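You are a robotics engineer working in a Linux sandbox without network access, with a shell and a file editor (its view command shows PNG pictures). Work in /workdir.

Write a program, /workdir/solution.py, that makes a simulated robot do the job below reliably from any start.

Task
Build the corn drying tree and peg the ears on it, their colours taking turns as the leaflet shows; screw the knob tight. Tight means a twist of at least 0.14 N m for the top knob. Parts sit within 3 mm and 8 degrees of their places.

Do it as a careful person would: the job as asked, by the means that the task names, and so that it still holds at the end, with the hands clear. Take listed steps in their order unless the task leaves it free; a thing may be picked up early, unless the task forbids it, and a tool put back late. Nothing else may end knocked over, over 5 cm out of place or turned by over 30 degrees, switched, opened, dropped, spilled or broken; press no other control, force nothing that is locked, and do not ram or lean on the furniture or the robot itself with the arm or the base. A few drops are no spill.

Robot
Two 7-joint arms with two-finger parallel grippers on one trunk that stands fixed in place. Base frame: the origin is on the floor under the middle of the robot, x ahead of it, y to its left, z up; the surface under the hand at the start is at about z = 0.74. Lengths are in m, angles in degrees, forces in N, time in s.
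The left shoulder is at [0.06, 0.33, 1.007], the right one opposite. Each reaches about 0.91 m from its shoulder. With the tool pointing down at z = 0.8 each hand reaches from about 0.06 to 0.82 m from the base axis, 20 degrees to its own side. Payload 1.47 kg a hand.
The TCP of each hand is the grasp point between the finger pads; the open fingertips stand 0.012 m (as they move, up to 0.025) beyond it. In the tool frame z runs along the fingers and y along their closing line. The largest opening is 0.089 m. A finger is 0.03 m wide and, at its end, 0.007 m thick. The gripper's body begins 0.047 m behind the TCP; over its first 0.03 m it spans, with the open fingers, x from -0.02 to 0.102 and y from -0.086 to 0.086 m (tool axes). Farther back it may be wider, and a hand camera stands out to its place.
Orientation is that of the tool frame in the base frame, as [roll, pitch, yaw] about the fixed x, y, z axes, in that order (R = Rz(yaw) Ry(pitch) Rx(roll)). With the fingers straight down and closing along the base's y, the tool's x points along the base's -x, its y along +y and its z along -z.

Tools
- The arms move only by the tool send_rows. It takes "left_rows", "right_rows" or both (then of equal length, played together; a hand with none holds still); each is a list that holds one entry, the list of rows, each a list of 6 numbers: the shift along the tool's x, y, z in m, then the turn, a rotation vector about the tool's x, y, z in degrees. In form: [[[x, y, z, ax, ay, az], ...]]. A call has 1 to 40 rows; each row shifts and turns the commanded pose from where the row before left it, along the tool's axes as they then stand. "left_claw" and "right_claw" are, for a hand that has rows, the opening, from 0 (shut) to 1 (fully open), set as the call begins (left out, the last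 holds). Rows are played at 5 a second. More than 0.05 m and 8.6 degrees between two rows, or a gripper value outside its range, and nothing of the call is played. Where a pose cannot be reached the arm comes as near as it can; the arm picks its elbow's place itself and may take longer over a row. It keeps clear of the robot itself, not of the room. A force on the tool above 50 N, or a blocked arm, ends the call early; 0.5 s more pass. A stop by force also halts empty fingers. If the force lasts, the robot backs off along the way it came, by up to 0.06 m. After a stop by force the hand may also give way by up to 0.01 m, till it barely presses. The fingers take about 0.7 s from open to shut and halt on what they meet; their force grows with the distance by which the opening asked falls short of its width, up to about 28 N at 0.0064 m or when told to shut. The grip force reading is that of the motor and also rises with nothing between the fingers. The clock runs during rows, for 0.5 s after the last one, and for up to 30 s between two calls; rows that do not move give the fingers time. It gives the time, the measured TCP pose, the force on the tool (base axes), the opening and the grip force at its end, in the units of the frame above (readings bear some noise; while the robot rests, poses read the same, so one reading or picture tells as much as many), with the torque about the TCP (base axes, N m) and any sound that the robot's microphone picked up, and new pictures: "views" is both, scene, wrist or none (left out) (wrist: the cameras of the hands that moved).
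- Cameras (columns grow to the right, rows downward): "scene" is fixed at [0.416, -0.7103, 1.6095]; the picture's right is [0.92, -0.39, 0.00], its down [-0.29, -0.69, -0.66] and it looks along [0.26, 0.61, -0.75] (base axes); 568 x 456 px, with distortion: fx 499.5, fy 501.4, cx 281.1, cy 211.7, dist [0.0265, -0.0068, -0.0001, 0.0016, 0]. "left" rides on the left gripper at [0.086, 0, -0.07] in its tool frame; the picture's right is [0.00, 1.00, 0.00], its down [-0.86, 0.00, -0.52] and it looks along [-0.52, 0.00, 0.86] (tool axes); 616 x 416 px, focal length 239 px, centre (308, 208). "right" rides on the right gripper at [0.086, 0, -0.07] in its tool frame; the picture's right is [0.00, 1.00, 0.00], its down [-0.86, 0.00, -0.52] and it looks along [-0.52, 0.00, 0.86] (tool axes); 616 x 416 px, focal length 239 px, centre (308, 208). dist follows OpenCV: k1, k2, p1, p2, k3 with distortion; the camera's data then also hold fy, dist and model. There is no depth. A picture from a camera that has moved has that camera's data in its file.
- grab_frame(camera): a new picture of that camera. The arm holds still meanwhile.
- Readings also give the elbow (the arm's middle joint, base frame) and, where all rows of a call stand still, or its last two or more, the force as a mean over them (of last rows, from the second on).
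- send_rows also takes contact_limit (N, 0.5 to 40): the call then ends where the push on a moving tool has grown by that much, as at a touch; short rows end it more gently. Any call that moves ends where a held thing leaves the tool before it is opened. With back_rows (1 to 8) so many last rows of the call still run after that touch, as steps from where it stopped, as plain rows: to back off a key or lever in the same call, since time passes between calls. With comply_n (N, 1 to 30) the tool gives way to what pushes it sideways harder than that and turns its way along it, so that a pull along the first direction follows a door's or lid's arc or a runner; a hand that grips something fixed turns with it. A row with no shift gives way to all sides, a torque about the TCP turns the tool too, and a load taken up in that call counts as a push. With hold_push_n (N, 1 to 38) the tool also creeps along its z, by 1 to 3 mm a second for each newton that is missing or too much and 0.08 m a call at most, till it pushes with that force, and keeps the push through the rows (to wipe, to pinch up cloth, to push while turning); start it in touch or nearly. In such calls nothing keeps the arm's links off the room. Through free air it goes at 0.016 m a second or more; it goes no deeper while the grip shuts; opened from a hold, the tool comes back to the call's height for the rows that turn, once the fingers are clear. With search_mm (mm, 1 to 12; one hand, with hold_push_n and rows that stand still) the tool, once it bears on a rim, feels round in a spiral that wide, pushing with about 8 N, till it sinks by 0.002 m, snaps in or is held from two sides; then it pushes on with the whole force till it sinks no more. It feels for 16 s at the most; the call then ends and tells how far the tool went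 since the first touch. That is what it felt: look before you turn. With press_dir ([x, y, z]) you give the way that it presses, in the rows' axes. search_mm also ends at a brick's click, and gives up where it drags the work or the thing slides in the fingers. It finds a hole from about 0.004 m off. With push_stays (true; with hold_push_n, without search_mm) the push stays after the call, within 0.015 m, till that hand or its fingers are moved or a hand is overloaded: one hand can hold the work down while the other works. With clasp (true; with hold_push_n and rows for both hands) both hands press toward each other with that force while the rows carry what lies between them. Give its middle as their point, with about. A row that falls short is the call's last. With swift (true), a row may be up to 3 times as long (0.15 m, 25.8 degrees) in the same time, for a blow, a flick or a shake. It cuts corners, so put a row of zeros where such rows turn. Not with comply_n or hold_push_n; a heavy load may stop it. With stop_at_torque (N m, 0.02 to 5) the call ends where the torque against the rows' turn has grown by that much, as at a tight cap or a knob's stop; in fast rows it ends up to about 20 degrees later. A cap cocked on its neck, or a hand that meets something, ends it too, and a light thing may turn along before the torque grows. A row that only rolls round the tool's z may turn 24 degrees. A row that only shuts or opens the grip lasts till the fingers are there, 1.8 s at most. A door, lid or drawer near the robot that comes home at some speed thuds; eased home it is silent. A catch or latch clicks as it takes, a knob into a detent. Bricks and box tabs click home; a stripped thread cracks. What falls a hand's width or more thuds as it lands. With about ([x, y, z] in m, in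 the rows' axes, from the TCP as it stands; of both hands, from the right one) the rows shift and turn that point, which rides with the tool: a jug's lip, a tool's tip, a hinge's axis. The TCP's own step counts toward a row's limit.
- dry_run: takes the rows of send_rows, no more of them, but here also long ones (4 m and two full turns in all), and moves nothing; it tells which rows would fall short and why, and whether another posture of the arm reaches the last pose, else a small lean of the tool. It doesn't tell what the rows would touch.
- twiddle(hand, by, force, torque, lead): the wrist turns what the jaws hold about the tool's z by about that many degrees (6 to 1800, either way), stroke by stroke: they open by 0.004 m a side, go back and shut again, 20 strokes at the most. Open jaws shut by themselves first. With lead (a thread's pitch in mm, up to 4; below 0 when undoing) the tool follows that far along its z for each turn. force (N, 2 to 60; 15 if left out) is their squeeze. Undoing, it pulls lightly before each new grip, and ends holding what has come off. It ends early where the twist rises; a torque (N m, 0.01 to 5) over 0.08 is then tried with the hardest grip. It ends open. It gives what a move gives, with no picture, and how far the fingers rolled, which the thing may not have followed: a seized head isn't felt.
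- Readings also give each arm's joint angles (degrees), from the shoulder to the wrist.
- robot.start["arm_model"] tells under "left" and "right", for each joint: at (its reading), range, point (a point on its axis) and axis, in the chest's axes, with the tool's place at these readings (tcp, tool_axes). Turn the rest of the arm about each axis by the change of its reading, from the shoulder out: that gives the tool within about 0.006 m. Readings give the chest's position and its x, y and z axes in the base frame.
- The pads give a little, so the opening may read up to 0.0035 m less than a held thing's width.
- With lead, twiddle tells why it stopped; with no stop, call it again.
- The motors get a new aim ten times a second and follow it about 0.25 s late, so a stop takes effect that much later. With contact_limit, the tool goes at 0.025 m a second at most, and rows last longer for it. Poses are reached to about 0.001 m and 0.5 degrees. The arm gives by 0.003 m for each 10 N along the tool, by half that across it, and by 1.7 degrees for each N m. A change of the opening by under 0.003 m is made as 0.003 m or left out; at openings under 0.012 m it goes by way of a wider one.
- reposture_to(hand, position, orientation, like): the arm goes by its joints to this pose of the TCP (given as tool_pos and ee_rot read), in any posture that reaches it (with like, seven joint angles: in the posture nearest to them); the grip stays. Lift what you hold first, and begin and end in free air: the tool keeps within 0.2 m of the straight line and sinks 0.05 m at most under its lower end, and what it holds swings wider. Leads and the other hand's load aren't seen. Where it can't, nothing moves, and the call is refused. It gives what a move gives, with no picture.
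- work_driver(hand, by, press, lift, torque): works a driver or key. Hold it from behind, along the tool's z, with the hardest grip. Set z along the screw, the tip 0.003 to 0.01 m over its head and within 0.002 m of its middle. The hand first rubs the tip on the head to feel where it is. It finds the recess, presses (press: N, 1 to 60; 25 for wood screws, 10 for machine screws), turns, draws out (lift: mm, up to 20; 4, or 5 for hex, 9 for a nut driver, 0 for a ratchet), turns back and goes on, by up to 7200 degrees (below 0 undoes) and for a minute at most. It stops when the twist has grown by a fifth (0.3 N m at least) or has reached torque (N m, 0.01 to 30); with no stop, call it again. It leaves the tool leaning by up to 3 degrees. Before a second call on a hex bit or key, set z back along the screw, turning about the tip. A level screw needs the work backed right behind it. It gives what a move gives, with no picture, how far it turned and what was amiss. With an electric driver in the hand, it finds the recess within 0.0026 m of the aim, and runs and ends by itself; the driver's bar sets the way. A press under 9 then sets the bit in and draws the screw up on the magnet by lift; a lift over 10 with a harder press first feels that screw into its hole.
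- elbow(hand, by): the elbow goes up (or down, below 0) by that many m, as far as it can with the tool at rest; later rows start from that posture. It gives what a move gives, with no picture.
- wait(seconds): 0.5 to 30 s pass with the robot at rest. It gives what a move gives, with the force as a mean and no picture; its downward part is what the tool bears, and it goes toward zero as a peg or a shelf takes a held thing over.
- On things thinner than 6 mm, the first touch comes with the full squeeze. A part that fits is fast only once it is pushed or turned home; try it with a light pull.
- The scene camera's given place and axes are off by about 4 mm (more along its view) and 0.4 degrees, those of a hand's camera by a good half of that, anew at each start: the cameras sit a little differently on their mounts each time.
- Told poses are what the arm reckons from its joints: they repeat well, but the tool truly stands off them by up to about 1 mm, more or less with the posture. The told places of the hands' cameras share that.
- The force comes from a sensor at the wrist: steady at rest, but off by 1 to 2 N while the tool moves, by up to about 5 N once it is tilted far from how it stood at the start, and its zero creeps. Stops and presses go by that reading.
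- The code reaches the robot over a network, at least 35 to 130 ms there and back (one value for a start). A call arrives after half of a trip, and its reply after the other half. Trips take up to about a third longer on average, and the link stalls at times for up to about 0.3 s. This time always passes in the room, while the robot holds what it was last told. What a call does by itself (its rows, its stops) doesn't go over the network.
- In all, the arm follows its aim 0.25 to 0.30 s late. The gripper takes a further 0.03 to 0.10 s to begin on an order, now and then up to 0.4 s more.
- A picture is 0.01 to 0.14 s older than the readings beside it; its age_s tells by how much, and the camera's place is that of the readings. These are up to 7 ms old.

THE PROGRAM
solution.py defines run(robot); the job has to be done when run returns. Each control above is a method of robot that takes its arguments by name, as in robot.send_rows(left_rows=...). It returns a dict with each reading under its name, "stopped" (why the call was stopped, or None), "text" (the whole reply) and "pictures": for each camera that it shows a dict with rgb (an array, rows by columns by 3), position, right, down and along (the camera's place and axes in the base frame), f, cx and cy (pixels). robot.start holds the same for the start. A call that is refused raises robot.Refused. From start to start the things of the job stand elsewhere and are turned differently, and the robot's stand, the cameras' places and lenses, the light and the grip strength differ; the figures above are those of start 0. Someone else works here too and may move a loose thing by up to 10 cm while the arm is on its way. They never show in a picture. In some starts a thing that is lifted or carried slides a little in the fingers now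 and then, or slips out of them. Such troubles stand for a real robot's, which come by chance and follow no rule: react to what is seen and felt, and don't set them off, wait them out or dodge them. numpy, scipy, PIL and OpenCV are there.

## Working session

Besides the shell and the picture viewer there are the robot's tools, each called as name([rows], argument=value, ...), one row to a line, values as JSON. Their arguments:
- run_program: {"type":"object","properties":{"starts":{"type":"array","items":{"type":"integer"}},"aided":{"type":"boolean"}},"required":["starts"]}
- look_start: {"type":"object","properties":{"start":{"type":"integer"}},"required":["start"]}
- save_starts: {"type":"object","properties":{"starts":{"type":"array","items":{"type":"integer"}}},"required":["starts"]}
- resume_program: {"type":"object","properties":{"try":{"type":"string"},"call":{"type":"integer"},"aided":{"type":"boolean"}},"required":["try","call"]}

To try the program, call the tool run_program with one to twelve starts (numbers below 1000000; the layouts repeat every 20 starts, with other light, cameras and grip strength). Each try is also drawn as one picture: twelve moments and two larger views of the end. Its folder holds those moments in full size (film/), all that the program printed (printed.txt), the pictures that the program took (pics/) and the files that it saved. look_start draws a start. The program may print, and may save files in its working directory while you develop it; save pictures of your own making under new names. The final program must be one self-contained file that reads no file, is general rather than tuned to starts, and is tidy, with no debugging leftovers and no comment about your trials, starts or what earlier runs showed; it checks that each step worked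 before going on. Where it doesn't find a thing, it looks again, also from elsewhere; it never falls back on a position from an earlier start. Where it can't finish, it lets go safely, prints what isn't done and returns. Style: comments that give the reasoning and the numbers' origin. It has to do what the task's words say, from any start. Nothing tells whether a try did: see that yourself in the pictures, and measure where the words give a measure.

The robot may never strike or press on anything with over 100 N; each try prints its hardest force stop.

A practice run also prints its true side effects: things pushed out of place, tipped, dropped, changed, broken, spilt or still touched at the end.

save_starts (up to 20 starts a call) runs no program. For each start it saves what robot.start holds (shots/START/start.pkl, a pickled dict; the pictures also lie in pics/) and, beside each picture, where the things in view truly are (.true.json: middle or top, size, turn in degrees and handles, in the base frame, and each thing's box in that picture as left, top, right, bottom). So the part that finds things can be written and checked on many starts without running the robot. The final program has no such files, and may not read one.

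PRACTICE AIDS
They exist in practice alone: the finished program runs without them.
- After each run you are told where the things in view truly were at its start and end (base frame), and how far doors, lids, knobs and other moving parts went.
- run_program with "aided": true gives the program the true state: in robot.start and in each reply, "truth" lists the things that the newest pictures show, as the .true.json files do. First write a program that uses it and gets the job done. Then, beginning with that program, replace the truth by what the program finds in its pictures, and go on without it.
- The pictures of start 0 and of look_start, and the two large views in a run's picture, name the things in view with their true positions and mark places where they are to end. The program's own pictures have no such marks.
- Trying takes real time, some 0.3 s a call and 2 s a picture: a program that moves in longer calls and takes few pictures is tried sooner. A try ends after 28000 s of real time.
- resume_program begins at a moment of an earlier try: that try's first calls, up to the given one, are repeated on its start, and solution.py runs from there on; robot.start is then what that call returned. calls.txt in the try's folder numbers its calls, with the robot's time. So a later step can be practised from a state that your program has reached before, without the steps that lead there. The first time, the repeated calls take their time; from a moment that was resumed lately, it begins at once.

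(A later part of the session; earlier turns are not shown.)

```bash
cd /workdir && mkdir -p dev && cat > dev/xlib.py <<'E'
import numpy as np, cv2, pickle, json, time
from scipy.spatial.transform import Rotation as Rot
np.set_printoptions(precision=4,suppress=True,linewidth=200)
def down(yaw=0.0,tilt=0.0):
    # yaw 0: camera on the robot's side. tilt>0: fingers point away from the camera's side
    return Rot.from_euler('z',yaw,degrees=True).as_matrix()@Rot.from_euler('y',-tilt,degrees=True).as_matrix()@np.diag([-1.,1,-1])
class Arm:
    def __init__(s,robot,side):
        s.r=robot; s.side=side; s.take(robot.start)
    def take(s,rep):
        s.rep=rep
        s.p=np.array(rep[s.side+'_tool_pos']); s.R=Rot.from_euler('xyz',rep[s.side+'_ee_rot'],degrees=True).as_matrix()
        s.F=np.array(rep[s.side+'_force']); s.w=rep[s.side+'_gripper_width']; s.q=np.array(rep[s.side+'_joint angles'])
        return rep
    def rows(s,p,R,p0=None,R0=None,step=0.04,turn=8.0):
        p0=s.p if p0 is None else p0; R0=s.R if R0 is None else R0
        rv=Rot.from_matrix(R0.T@R).as_rotvec(degrees=True); d=np.array(p)-p0
        n=int(max(1,np.ceil(np.linalg.norm(d)/step),np.ceil(np.linalg.norm(rv)/turn)))
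        out=[];Rk=R0.copy();dR=Rot.from_rotvec(rv/n,degrees=True).as_matrix()
        for k in range(n):
            out.append([float(x) for x in [*(Rk.T@d/n),*(rv/n)]]);Rk=Rk@dR
        return out
    def send(s,rows,claw=None,**kw):
        a={s.side+'_rows':[rows]}
        if claw is not None:a[s.side+'_claw']=float(claw)
        return s.take(s.r.send_rows(**a,**kw))
    def go(s,p,R=None,claw=None,step=0.04,settle=1,**kw):
        R=s.R if R is None else R
        rows=s.rows(p,R,step=step)+[[0.]*6]*settle
        while len(rows)>40:
            s.send(rows[:40],claw);rows=rows[40:]
        rep=s.send(rows,claw,**kw)
        e=Rot.from_matrix(s.R.T@R).as_rotvec(degrees=True)
        print(s.side,'t',rep['time'],'go',np.array(p),'err',(s.p-p)*1000,e.round(2),'F',s.F,'w',s.w,'q',s.q,rep['stopped'])
        return rep
    def grip(s,claw,n=5,**kw):
        rep=s.send([[0.]*6]*n,claw,**kw); print(s.side,'t',rep['time'],'grip',claw,s.w,rep[s.side+'_gripper_force'],s.p,s.F);return rep
    def look(s,target,dist,yaw=0,tilt=0,**kw):
        R=down(yaw,tilt); c=np.array(target)-dist*(R@np.array([-0.5169,0,0.856]))
        return s.go(c-R@np.array([0.086,0,-0.07]),R,views='wrist',**kw)
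E
cat > dev/e1.py <<'E'
def run(robot):
    print([k for k in dir(robot) if not k.startswith('_')])
    L=Arm(robot,'left');R=Arm(robot,'right')
    print(json.dumps(robot.start.get('truth'))[:600])
    rep=R.go([0.70,-0.20,1.03],down(0,25),views='wrist')
    print(rep['text']); print({k:v for k,v in rep.items() if k not in('text','pictures','truth')}); print({k:v for k,v in rep['pictures']['right'].items() if k!='rgb'})
    rep=R.go([0.78,-0.12,0.97],down(0,25),views='wrist')
    rep=R.go([0.78,-0.32,0.97],down(0,25),views='wrist')
    rep=R.go([0.72,-0.36,0.84],down(0,0),views='wrist')
    print(rep.get('truth'))
    rep=R.go([0.538,-0.357,0.84],down(0,0),views='wrist')
    rep=R.go([0.538,-0.357,0.80],down(0,0),views='wrist')
    rep=R.go([0.538,-0.357,0.86],down(0,0))
    rep=R.go([0.48,-0.12,0.86],down(0,0),views='wrist')
    print(rep.get('truth'))
    rep=R.go([0.47,-0.04,0.86],down(0,0))
    rep=R.go([0.47,-0.04,0.795],down(0,0),views='both')
    print(rep.get('truth'))
    rep=R.go([0.47,-0.04,0.96],down(0,0))
    rep=R.go([0.616,-0.098,0.96],down(0,0),views='wrist')
    rep=R.go([0.616,-0.098,0.92],down(0,0),views='wrist')
    print(rep.get('truth'))
    rep=R.go([0.616,-0.098,1.0],down(0,0))
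    for c in (0.6,0.33,0): R.grip(c,views='both')
    rep=R.go([0.4,-0.3,1.0],down(0,0))
    rep=L.go([0.62,0.26,0.95],down(0,0),views='wrist')
    print(rep.get('truth'))
    rep=L.go([0.462,0.127,0.86],down(0,0),claw=0.55,views='wrist')
    rep=L.go([0.462,0.127,0.785],down(0,0),views='wrist')
    L.grip(0,views='both')
    rep=L.go([0.462,0.127,0.90],down(0,0),views='both')
    print(rep['text'])
    print(rep.get('truth'))
    print(robot.dry_run(left_rows=[[[-0.5,0,0,0,0,0]]]))
    rep=L.go([0.45,0.05,1.05],down(-90,60),views='both')
    rep=R.look([0.45,0.02,1.03],0.22,yaw=90,tilt=50)
    robot.grab_frame(camera='scene')
E
cat dev/xlib.py dev/e1.py > solution.py
```

```text
(no output)
```

run_program(starts=[0], aided=true)

```text
start 0: the program ran to its end; ended at 47 s after 27 calls; force stops 0; side effects: tree large ear4 is still touched; picture: runs/002_start0/film.png
truly, at the start (base frame, m): drying tree foot middle [0.616, -0.098, 0.827], turned -176.0 degrees; short spacer middle [0.448, -0.064, 0.754], turned -91.0 degrees; large peg wheel middle [0.538, -0.357, 0.758], turned -91.0 degrees; yellow corn ear middle [0.78, 0.364, 0.772], turned 71.0 degrees; red corn ear middle [0.514, 0.212, 0.776], turned -110.0 degrees; yellow corn ear middle [0.781, 0.256, 0.772], turned 32.0 degrees; red corn ear middle [0.444, 0.369, 0.772], turned -14.0 degrees; yellow corn ear middle [0.462, 0.127, 0.776], turned 112.0 degrees; red corn ear middle [0.595, 0.22, 0.776], turned -90.0 degrees; yellow corn ear middle [0.627, 0.386, 0.772], turned 38.0 degrees; red corn ear middle [0.595, 0.154, 0.776], turned -90.0 degrees; long spacer middle [0.445, -0.177, 0.774], turned -91.0 degrees; small peg wheel middle [0.72, -0.36, 0.758], turned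 -91.0 degrees; purple corn ear middle [0.784, 0.196, 0.772], turned -3.0 degrees; cream corn ear middle [0.634, 0.295, 0.776], turned 119.0 degrees; purple corn ear middle [0.513, 0.278, 0.776], turned -67.0 degrees
truly, at the end (base frame, m): drying tree foot middle [0.616, -0.098, 0.827], turned -176.0 degrees; short spacer middle [0.448, -0.064, 0.754], turned -91.0 degrees; large peg wheel middle [0.538, -0.357, 0.758], turned -91.0 degrees; yellow corn ear middle [0.78, 0.364, 0.772], turned 71.0 degrees; red corn ear middle [0.514, 0.212, 0.776], turned -110.0 degrees; yellow corn ear middle [0.781, 0.256, 0.772], turned 32.0 degrees; red corn ear middle [0.444, 0.369, 0.772], turned -14.0 degrees; yellow corn ear middle [0.453, 0.057, 1.016], turned 29.0 degrees; red corn ear middle [0.595, 0.22, 0.776], turned -90.0 degrees; yellow corn ear middle [0.627, 0.386, 0.772], turned 38.0 degrees; red corn ear middle [0.595, 0.154, 0.776], turned -90.0 degrees; long spacer middle [0.445, -0.177, 0.774], turned -91.0 degrees; small peg wheel middle [0.72, -0.36, 0.758], turned -91.0 degrees; purple corn ear middle [0.784, 0.196, 0.772], turned -3.0 degrees; cream corn ear middle [0.634, 0.295, 0.776], turned 119.0 degrees; purple corn ear middle [0.513, 0.278, 0.776], turned -67.0 degrees
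 0.754], 'size': [0.026, 0.026, 0.02], 'yaw': -91.0, 'tilt': 0, 'foot_top_z': [0.744, 0.764]}, {'name': 'large peg wheel', 'centre': [0.538, -0.357, 0.758], 'size': [0.218, 0.218, 0.028], 'yaw': -91.0, 'tilt': 0, 'foot_top_z': [0.744, 0.772]}, {'name': 'yellow corn ear', 'centre': [0.78, 0.364, 0.772], 'size': [0.031, 0.031, 0.064], 'yaw': 71.0, 'tilt': 0, 'foot_top_z': [0.74, 0.804]}, {'name': 'red corn ear', 'centre': [0.514, 0.212, 0.776], 'size': [0.031, 0.031, 0.064], 'yaw': -110.0, 'tilt': 0, 'foot_top_z': [0.744, 0.808]}, {'name': 'yellow corn ear', 'centre': [0.781, 0.256, 0.772], 'size': [0.031, 0.031, 0.064], 'yaw': 32.0, 'tilt': 0, 'foot_top_z': [0.74, 0.804]}, {'name': 'red corn ear', 'centre': [0.444, 0.369, 0.772], 'size': [0.031, 0.031, 0.064], 'yaw': -14.0, 'tilt': 0, 'foot_top_z': [0.74, 0.804]}, {'name': 'yellow corn ear', 'centre': [0.462, 0.127, 0.891], 'size': [0.031, 0.031, 0.064], 'yaw': 112.0, 'tilt': 0, 'foot_top_z': [0.859, 0.923]}, {'name': 'red corn ear', 'centre': [0.595, 0.22, 0.776], 'size': [0.031, 0.031, 0.064], 'yaw': -90.0, 'tilt': 0, 'foot_top_z': [0.744, 0.808]}, {'name': 'yellow corn ear', 'centre': [0.627, 0.386, 0.772], 'size': [0.031, 0.031, 0.064], 'yaw': 38.0, 'tilt': 0, 'foot_top_z': [0.74, 0.804]}, {'name': 'red corn ear', 'centre': [0.595, 0.154, 0.776], 'size': [0.031, 0.031, 0.064], 'yaw': -90.0, 'tilt': 0, 'foot_top_z': [0.744, 0.808]}, {'name': 'long spacer', 'centre': [0.445, -0.177, 0.774], 'size': [0.026, 0.026, 0.06], 'yaw': -91.0, 'tilt': 0, 'foot_top_z': [0.744, 0.804]}, {'name': 'small peg wheel', 'centre': [0.72, -0.36, 0.758], 'size': [0.138, 0.122, 0.028], 'yaw': -91.0, 'tilt': 0, 'foot_top_z': [0.744, 0.772]}, {'name': 'purple corn ear', 'centre': [0.784, 0.196, 0.772], 'size': [0.031, 0.031, 0.064], 'yaw': -3.0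, 'tilt': 0, 'foot_top_z': [0.74, 0.804]}, {'name': 'cream corn ear', 'centre': [0.634, 0.295, 0.776], 'size': [0.031, 0.031, 0.064], 'yaw': 119.0, 'tilt': 0, 'foot_top_z': [0.744, 0.808]}, {'name': 'purple corn ear', 'centre': [0.513, 0.278, 0.776], 'size': [0.031, 0.031, 0.064], 'yaw': -67.0, 'tilt': 0, 'foot_top_z': [0.744, 0.808]}], 'pictures': {}}
left t 43.7 go [0.45 0.05 1.05] err [  1.6  13.1 -28.1] [ 8.8  -8.94 15.48] F [ 0.3  0.6 -0.3] w 0.0305 q [ 125.1 -115.5  -59.6  135.2  -83.4   78.8 -175.2] None
right t 46.9 go [ 0.45   -0.0885  1.0848] err [ -8.9    -33.4448 -12.6214] [ -6.34  -6.63 -14.2 ] F [-0.7  0.4  1.2] w 0.0 q [ 134.8 -115.8  -39.6  128.2  -76.6  101.8 -175.3] None
```

```bash
cd /workdir; ls runs runs/002_start0 runs/002_start0/pics | head -90 | tr '\n' ' '; cut -c1-330 runs/002_start0/printed.txt; head -5 runs/002_start0/calls.txt | cut -c1-200
```

```text
runs: 002_start0  runs/002_start0: calls.txt film film.png pics printed.txt solution.py  runs/002_start0/pics: 000_left.json 000_left.png 000_right.json 000_right.png 000_scene.json 000_scene.png 001_right.json 001_right.png 002_right.json 002_right.png 003_right.json 003_right.png 005_right.json 005_right.png 006_right.json 006_right.png 007_right.json 007_right.png 010_right.json 010_right.png 012_right.json 012_right.png 012_scene.json 012_scene.png 014_right.json 014_right.png 015_right.json 015_right.png 018_right.json 018_right.png 018_scene.json 018_scene.png 019_right.json 019_right.png 019_scene.json 019_scene.png 020_right.json 020_right.png 020_scene.json 020_scene.png 022_left.json 022_left.png 023_left.json 023_left.png 025_left.json 025_left.png 026_left.json 026_left.png 026_scene.json 026_scene.png 027_left.json 027_left.png 027_scene.json 027_scene.png 029_left.json 029_left.png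 029_scene.json 029_scene.png 030_right.json 030_right.png 031_scene.json 031_scene.png ['Refused', 'start']
[{"name": "drying tree foot", "centre": [0.616, -0.098, 0.827], "size": [0.17, 0.17, 0.174], "yaw": -176.0, "tilt": 0, "foot_top_z": [0.74, 0.914]}, {"name": "short spacer", "centre": [0.448, -0.064, 0.754], "size": [0.026, 0.026, 0.02], "yaw": -91.0, "tilt": 0, "foot_top_z": [0.744, 0.764]}, {"name": "large peg wheel", "centre"
right t 2.7 go [ 0.7  -0.2   1.03] err [-0.1  0.1 -0.2] [0.08 0.1  0.18] F [-0.1  0.1 -0.1] w 0.0888 q [  45.1   20.2  -37.7   94.3   10.3   45.  -174.1] None
time: 2.7
left_tool_pos: [0.4295, 0.173, 1.0542]
left_ee_rot: [180.0, 0.0, 180.0]
left_force: [0.1, 0.0, 0.0]
left_torque: [0.0, 0.01, 0.0]
left_gripper_width: 0.0888
left_gripper_force: 0.0
left_joint angles: [39.5, -15.7, -14.3, 118.2, -3.9, 77.0, -153.4]
left_elbow: [0.0449, 0.3591, 1.303]
right_tool_pos: [0.6999, -0.1999, 1.0298]
right_ee_rot: [-180.0, 25.1, -179.8]
right_force: [-0.1, 0.1, -0.1]
right_torque: [0.01, -0.02, -0.01]
right_gripper_width: 0.0888
right_gripper_force: 0.0
right_joint angles: [45.1, 20.2, -37.7, 94.3, 10.3, 45.0, -174.1]
right_elbow: [0.182, -0.2539, 1.268]
right joints allow a turn about the tool's z of: [360.0, 0.0]
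chest position: [0.0, -0.0, 1.0071]
chest axes: [[1.0, 0.0, 0.0], [0.0, 1.0, 0.0], [0.0, 0.0, 1.0]]
{'stopped': None, 'time': 2.7, 'left_tool_pos': [0.4295, 0.173, 1.0542], 'left_ee_rot': [180.0, 0.0, 180.0], 'left_force': [0.1, 0.0, 0.0], 'left_torque': [0.0, 0.01, 0.0], 'left_gripper_width': 0.0888, 'left_gripper_force': 0.0, 'left_joint angles': [39.5, -15.7, -14.3, 118.2, -3.9, 77.0, -153.4], 'left_elbow': [0.0449, 0.3591,
{'position': array([ 0.5917, -0.2011,  1.0577]), 'right': array([-0.0033,  1.    , -0.0004]), 'down': array([0.5561, 0.0022, 0.8312]), 'along': array([ 0.8312,  0.0025, -0.5561]), 'f': 239.2, 'cx': 308.0, 'cy': 208.0, 'age_s': 0.037}
right t 4.5 go [ 0.78 -0.12  0.97] err [ 0.2 -0.3 -0.3] [ 0.1 -0.1 -0. ] F [ 0.  -0.1  0. ] w 0.0888 q [  36.4   44.2  -29.9   66.7   16.8   49.6 -169.9] None
right t 6.5 go [ 0.78 -0.32  0.97] err [-1.  -0.2  1.1] [-0.07 -0.1  -0.36] F [-0.1  0.1  0. ] w 0.0888 q [  -4.2   32.5    6.8   80.9   -5.9   42.  -175.5] None
right t 8.3 go [ 0.72 -0.36  0.84] err [ 0.  -0.4 -0.1] [0.  0.2 0.1] F [ 0.2 -0.3  0.3] w 0.0888 q [ -14.3   46.5   17.9   72.2  -14.4   63.3 -175.4] None
[{'name': 'drying tree foot', 'centre': [0.616, -0.098, 0.827], 'size': [0.17, 0.17, 0.174], 'yaw': -176.0, 'tilt': 0, 'foot_top_z': [0.74, 0.914]}, {'name': 'short spacer', 'centre': [0.448, -0.064, 0.754], 'size': [0.026, 0.026, 0.02], 'yaw': -91.0, 'tilt': 0, 'foot_top_z': [0.744, 0.764]}, {'name': 'large peg wheel', 'centre'
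right t 10.1 go [ 0.538 -0.357  0.84 ] err [ 0.4 -0.1 -0.1] [-0.3 -0.2  0. ] F [ 0.5  0.  -0.1] w 0.0888 q [ -33.9   14.1   31.6  124.4  -11.    44.2 -175.1] None
right t 11.2 go [ 0.538 -0.357  0.8  ] err [-0.2  0.4  0.1] [ 0.2  0.  -0. ] F [0.  0.1 0.3] w 0.0888 q [ -32.6   19.1   29.6  125.9  -14.8   38.4 -172.6] None
right t 12.4 go [ 0.538 -0.357  0.86 ] err [ 0.2  0.  -0.4] [ 0.2  0.  -0. ] F [ 0.1 -0.2  0. ] w 0.0888 q [ -40.9   12.5   38.8  123.7  -10.5   47.  -175.7] None
right t 14.6 go [ 0.48 -0.12  0.86] err [ 0.   0.8 -0.2] [-0.1  0.1  0.1] F [0.2 0.2 0.2] w 0.0888 q [ -20.    12.2   47.9  125.6  -12.6   46.8 -144.1] None
[{'name': 'drying tree foot', 'centre': [0.616, -0.098, 0.827], 'size': [0.17, 0.17, 0.174], 'yaw': -176.0, 'tilt': 0, 'foot_top_z': [0.74, 0.914]}, {'name': 'short spacer', 'centre': [0.448, -0.064, 0.754], 'size': [0.026, 0.026, 0.02], 'yaw': -91.0, 'tilt': 0, 'foot_top_z': [0.744, 0.764]}, {'name': 'large peg wheel', 'centre'
right t 15.9 go [ 0.47 -0.04  0.86] err [ 0.3 -0.4 -0.5] [-0.1  0.1 -0. ] F [0.  0.  0.1] w 0.0888 q [  -9.2   19.8   47.2  118.   -19.1   49.9 -131.2] None
right t 17.1 go [ 0.47  -0.04   0.795] err [-0.5 -0.1  0.1] [-0.1  0.1  0.1] F [0.1 0.2 0.1] w 0.0888 q [  -4.7   27.4   41.6  119.9  -27.2   42.3 -125.7] None
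[{'name': 'drying tree foot', 'centre': [0.616, -0.098, 0.827], 'size': [0.17, 0.17, 0.174], 'yaw': -176.0, 'tilt': 0, 'foot_top_z': [0.74, 0.914]}, {'name': 'short spacer', 'centre': [0.448, -0.064, 0.754], 'size': [0.026, 0.026, 0.02], 'yaw': -91.0, 'tilt': 0, 'foot_top_z': [0.744, 0.764]}, {'name': 'large peg wheel', 'centre'
right t 19.1 go [ 0.47 -0.04  0.96] err [ 0.9 -0.9 -0.3] [ 0.2 -0.3 -0. ] F [ 0.1  0.  -0.1] w 0.0888 q [ -13.5   10.5   51.7  110.    -8.8   63.9 -138.5] None
right t 20.7 go [ 0.616 -0.098  0.96 ] err [-0.2  0.  -0.4] [-0.   0.1 -0.1] F [ 0.1  0.  -0.1] w 0.0888 q [  -8.3   32.5   42.3   82.3  -22.2   73.6 -144.2] None
right t 21.8 go [ 0.616 -0.098  0.92 ] err [-0.4 -0.5  0.4] [-0.   0.2 -0.1] F [ 0.1 -0.1  0. ] w 0.0888 q [ -10.    34.7   43.5   86.5  -25.    68.6 -142.3] None
[{'name': 'drying tree foot', 'centre': [0.616, -0.098, 0.827], 'size': [0.17, 0.17, 0.174], 'yaw': -176.0, 'tilt': 0, 'foot_top_z': [0.74, 0.914]}, {'name': 'short spacer', 'centre': [0.448, -0.064, 0.754], 'size': [0.026, 0.026, 0.02], 'yaw': -91.0, 'tilt': 0, 'foot_top_z': [0.744, 0.764]}, {'name': 'large peg wheel', 'centre'
right t 23.0 go [ 0.616 -0.098  1.   ] err [-0.1  0.5  1.1] [-0.  -0.  -0.1] F [0.1 0.  0.3] w 0.0888 q [  -8.2   32.5   44.6   75.9  -22.5   80.5 -144.4] None
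right t 25.0 grip 0.6 0.0529 0.2 [ 0.6159 -0.0975  1.001 ] [0.  0.1 0.2]
right t 27.1 grip 0.33 0.0289 0.1 [ 0.6159 -0.0975  1.001 ] [-0.1  0.   0.2]
right t 29.1 grip 0 0.0 22.9 [ 0.6159 -0.0975  1.001 ] [0.  0.  0.2]
right t 31.5 go [ 0.4 -0.3  1. ] err [0.2 0.1 0.9] [-0.1 -0.2  0.1] F [ 0.   0.  -0.2] w 0.0 q [   4.1  -26.1    0.9  136.3    0.4   70.  -175.3] None
left t 33.6 go [0.62 0.26 0.95] err [ 0.4  0.1 -0.1] [ 0.  -0.1 -0. ] F [ 0.1  0.  -0.3] w 0.0888 q [  16.3   19.2  -10.7   95.3    3.8   65.9 -175.4] None
[{'name': 'drying tree foot', 'centre': [0.616, -0.098, 0.827], 'size': [0.17, 0.17, 0.174], 'yaw': -176.0, 'tilt': 0, 'foot_top_z': [0.74, 0.914]}, {'name': 'short spacer', 'centre': [0.448, -0.064, 0.754], 'size': [0.026, 0.026, 0.02], 'yaw': -91.0, 'tilt': 0, 'foot_top_z': [0.744, 0.764]}, {'name': 'large peg wheel', 'centre'
left t 35.6 go [0.462 0.127 0.86 ] err [-0.5 -0.4  0.1] [ 0.  0. -0.] F [ 0.2  0.1 -0.2] w 0.0489 q [  28.6    4.9   -1.7  130.2    0.2   44.9 -153.3] None
left t 36.8 go [0.462 0.127 0.785] err [ 0.5 -0.1  0.1] [ 0.  0. -0.] F [ 0.2 -0.2  0.3] w 0.0489 q [  27.8   14.5   -1.   132.7    0.5   32.9 -153.6] None
left t 38.9 grip 0 0.0305 28.0 [0.4626 0.1271 0.7852] [ 0.1 -0.2  0.3]
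left t 40.3 go [0.462 0.127 0.9  ] err [-0.1 -0.3  0.2] [ 0.  0. -0.] F [ 0.4 -0.3 -0.4] w 0.0305 q [  27.     1.1   -0.2  127.3    0.    51.6 -153.2] None
time: 40.3
left_tool_pos: [0.4619, 0.1267, 0.9002]
left_ee_rot: [180.0, 0.0, 180.0]
left_force: [0.4, -0.3, -0.4]
left_torque: [0.04, 0.06, 0.0]
left_gripper_width: 0.0305
left_gripper_force: 27.5
left_joint angles: [27.0, 1.1, -0.2, 127.3, 0.0, 51.6, -153.2]
left_elbow: [0.112, 0.304, 1.299]
right_tool_pos: [0.4007, -0.2998, 1.0011]
right_ee_rot: [-179.9, -0.2, -180.0]
right_force: [-0.1, 0.0, 0.1]
right_torque: [0.0, -0.01, 0.0]
right_gripper_width: 0.0
right_gripper_force: 22.0
right_joint angles: [4.0, -26.0, 1.0, 136.2, 0.3, 70.1, -175.3]
right_elbow: [-0.0209, -0.3348, 1.2929]
left joints allow a turn about the tool's z of: [20.0, -320.0]
chest position: [0.0, -0.0, 1.0071]
chest axes: [[1.0, 0.0, 0.0], [0.0, 1.0, 0.0], [0.0, 0.0, 1.0]]
[{'name': 'drying tree foot', 'centre': [0.616, -0.098, 0.827], 'size': [0.17, 0.17, 0.174], 'yaw': -176.0, 'tilt': 0, 'foot_top_z': [0.74, 0.914]}, {'name': 'short spacer', 'centre': [0.448, -0.064, 0.754], 'size': [0.026, 0.026, 0.02], 'yaw': -91.0, 'tilt': 0, 'foot_top_z': [0.744, 0.764]}, {'name': 'large peg wheel', 'centre'
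{'stopped': None, 'text': 'left hand would fall short: row 1 (row 1: the arm is stretched; short by 0.221 m and 0.0 degrees; no clear posture reaches the last pose from here)', 'left hand would fall short': 'row 1 (row 1: the arm is stretched; short by 0.221 m and 0.0 degrees; no clear posture reaches the last pose from here)', 
left t 43.7 go [0.45 0.05 1.05] err [  1.6  13.1 -28.1] [ 8.8  -8.94 15.48] F [ 0.3  0.6 -0.3] w 0.0305 q [ 125.1 -115.5  -59.6  135.2  -83.4   78.8 -175.2] None
right t 46.9 go [ 0.45   -0.0885  1.0848] err [ -8.9    -33.4448 -12.6214] [ -6.34  -6.63 -14.2 ] F [-0.7  0.4  1.2] w 0.0 q [ 134.8 -115.8  -39.6  128.2  -76.6  101.8 -175.3] None
1 2.7 s send_rows
2 4.5 s send_rows
3 6.5 s send_rows
4 8.3 s send_rows
5 10.1 s send_rows
```

View /workdir/runs/002_start0/film.png

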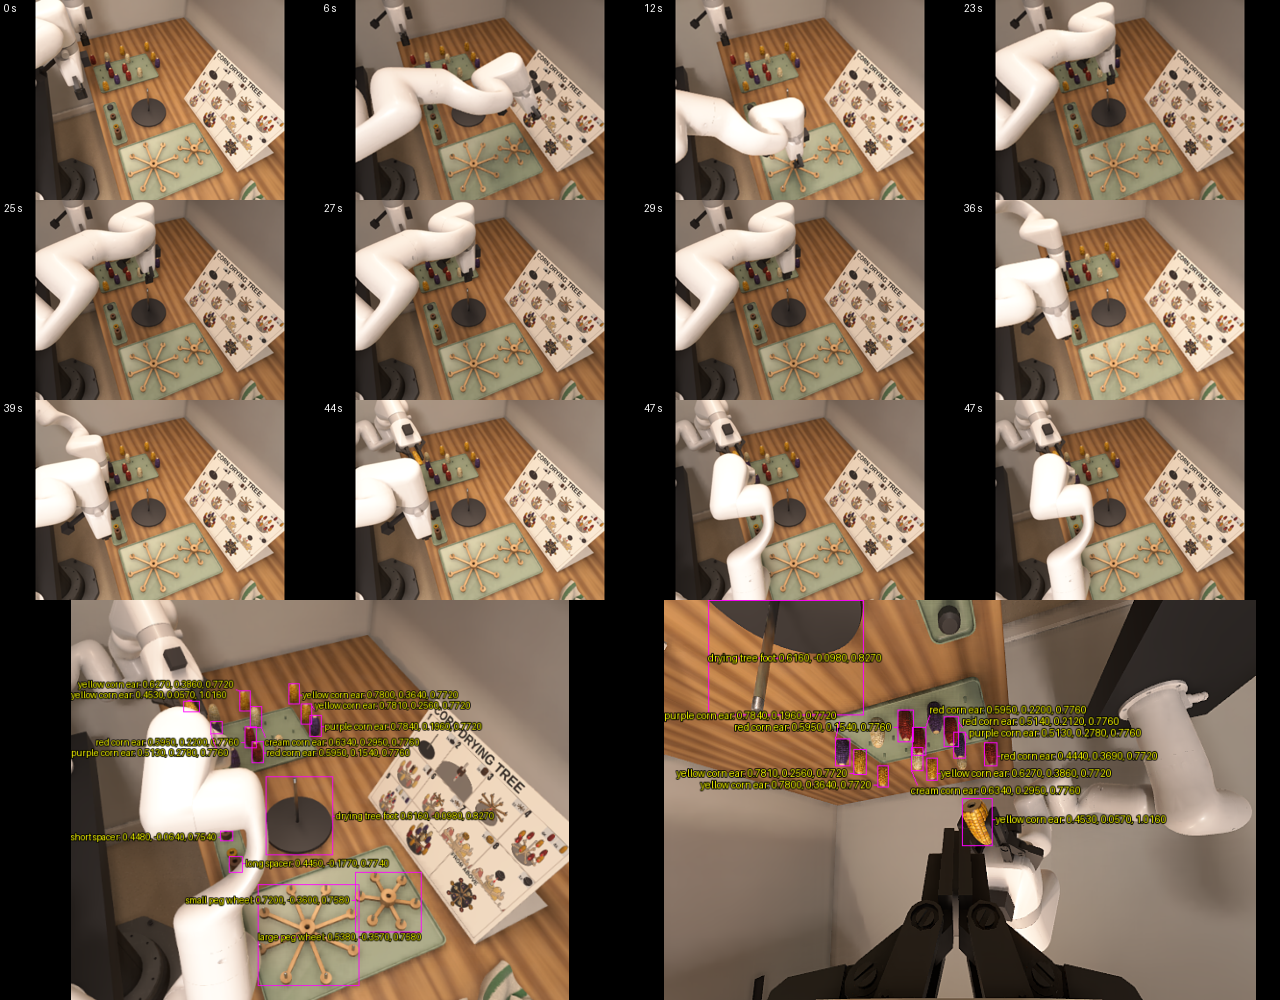

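```bash
cd /workdir && cat > dev/mont.py <<'E'
import sys,glob
from PIL import Image,ImageDraw
def mont(files,out,cols=2,scale=1.0,crop=None,flip=False,labels=None):
    ims=[]
    for i,f in enumerate(files):
        im=Image.open(f).convert('RGB') if isinstance(f,str) else Image.fromarray(f)
        if crop: im=im.crop(crop)
        if flip: im=im.rotate(180)
        im=im.resize((int(im.width*scale),int(im.height*scale)),Image.BICUBIC)
        lab=labels[i] if labels else (f.split('/')[-1] if isinstance(f,str) else str(i))
        d=ImageDraw.Draw(im); d.rectangle((0,0,6*len(lab)+4,12),fill=(0,0,0)); d.text((2,0),lab,fill=(0,255,255))
        ims.append(im)
    w=max(i.width for i in ims);h=max(i.height for i in ims)
    M=Image.new('RGB',(w*cols,h*((len(ims)+cols-1)//cols)))
    for i,im in enumerate(ims):M.paste(im,((i%cols)*w,(i//cols)*h))
    M.save(out)
if __name__=='__main__':
    import argparse
    a=argparse.ArgumentParser();a.add_argument('dir');a.add_argument('names',nargs='+');a.add_argument('-c',type=int,default=2);a.add_argument('-s',type=float,default=1);a.add_argument('-k');a.add_argument('-f',action='store_true');a.add_argument('-o',default='v/m.png')
    a=a.parse_args()
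    fs=[f for n in a.names for f in sorted(glob.glob(f'{a.dir}/{n}*.png'))]
    mont(fs,a.o,a.c,a.s,tuple(map(int,a.k.split(','))) if a.k else None,a.f)
E
P=runs/002_start0/pics; python3 dev/mont.py $P 002 003 -c 1 -s 2.2 -f -o v/a.png; python3 dev/mont.py $P 005 006 007 010 012_r 014 015 020_r -c 2 -s 1.3 -o v/b.png;  python3 dev/mont.py $P 022 023 025 026_l 027_l 029_l -c 2 -s 1.3 -o v/c.png
```

```text
(no output)
```

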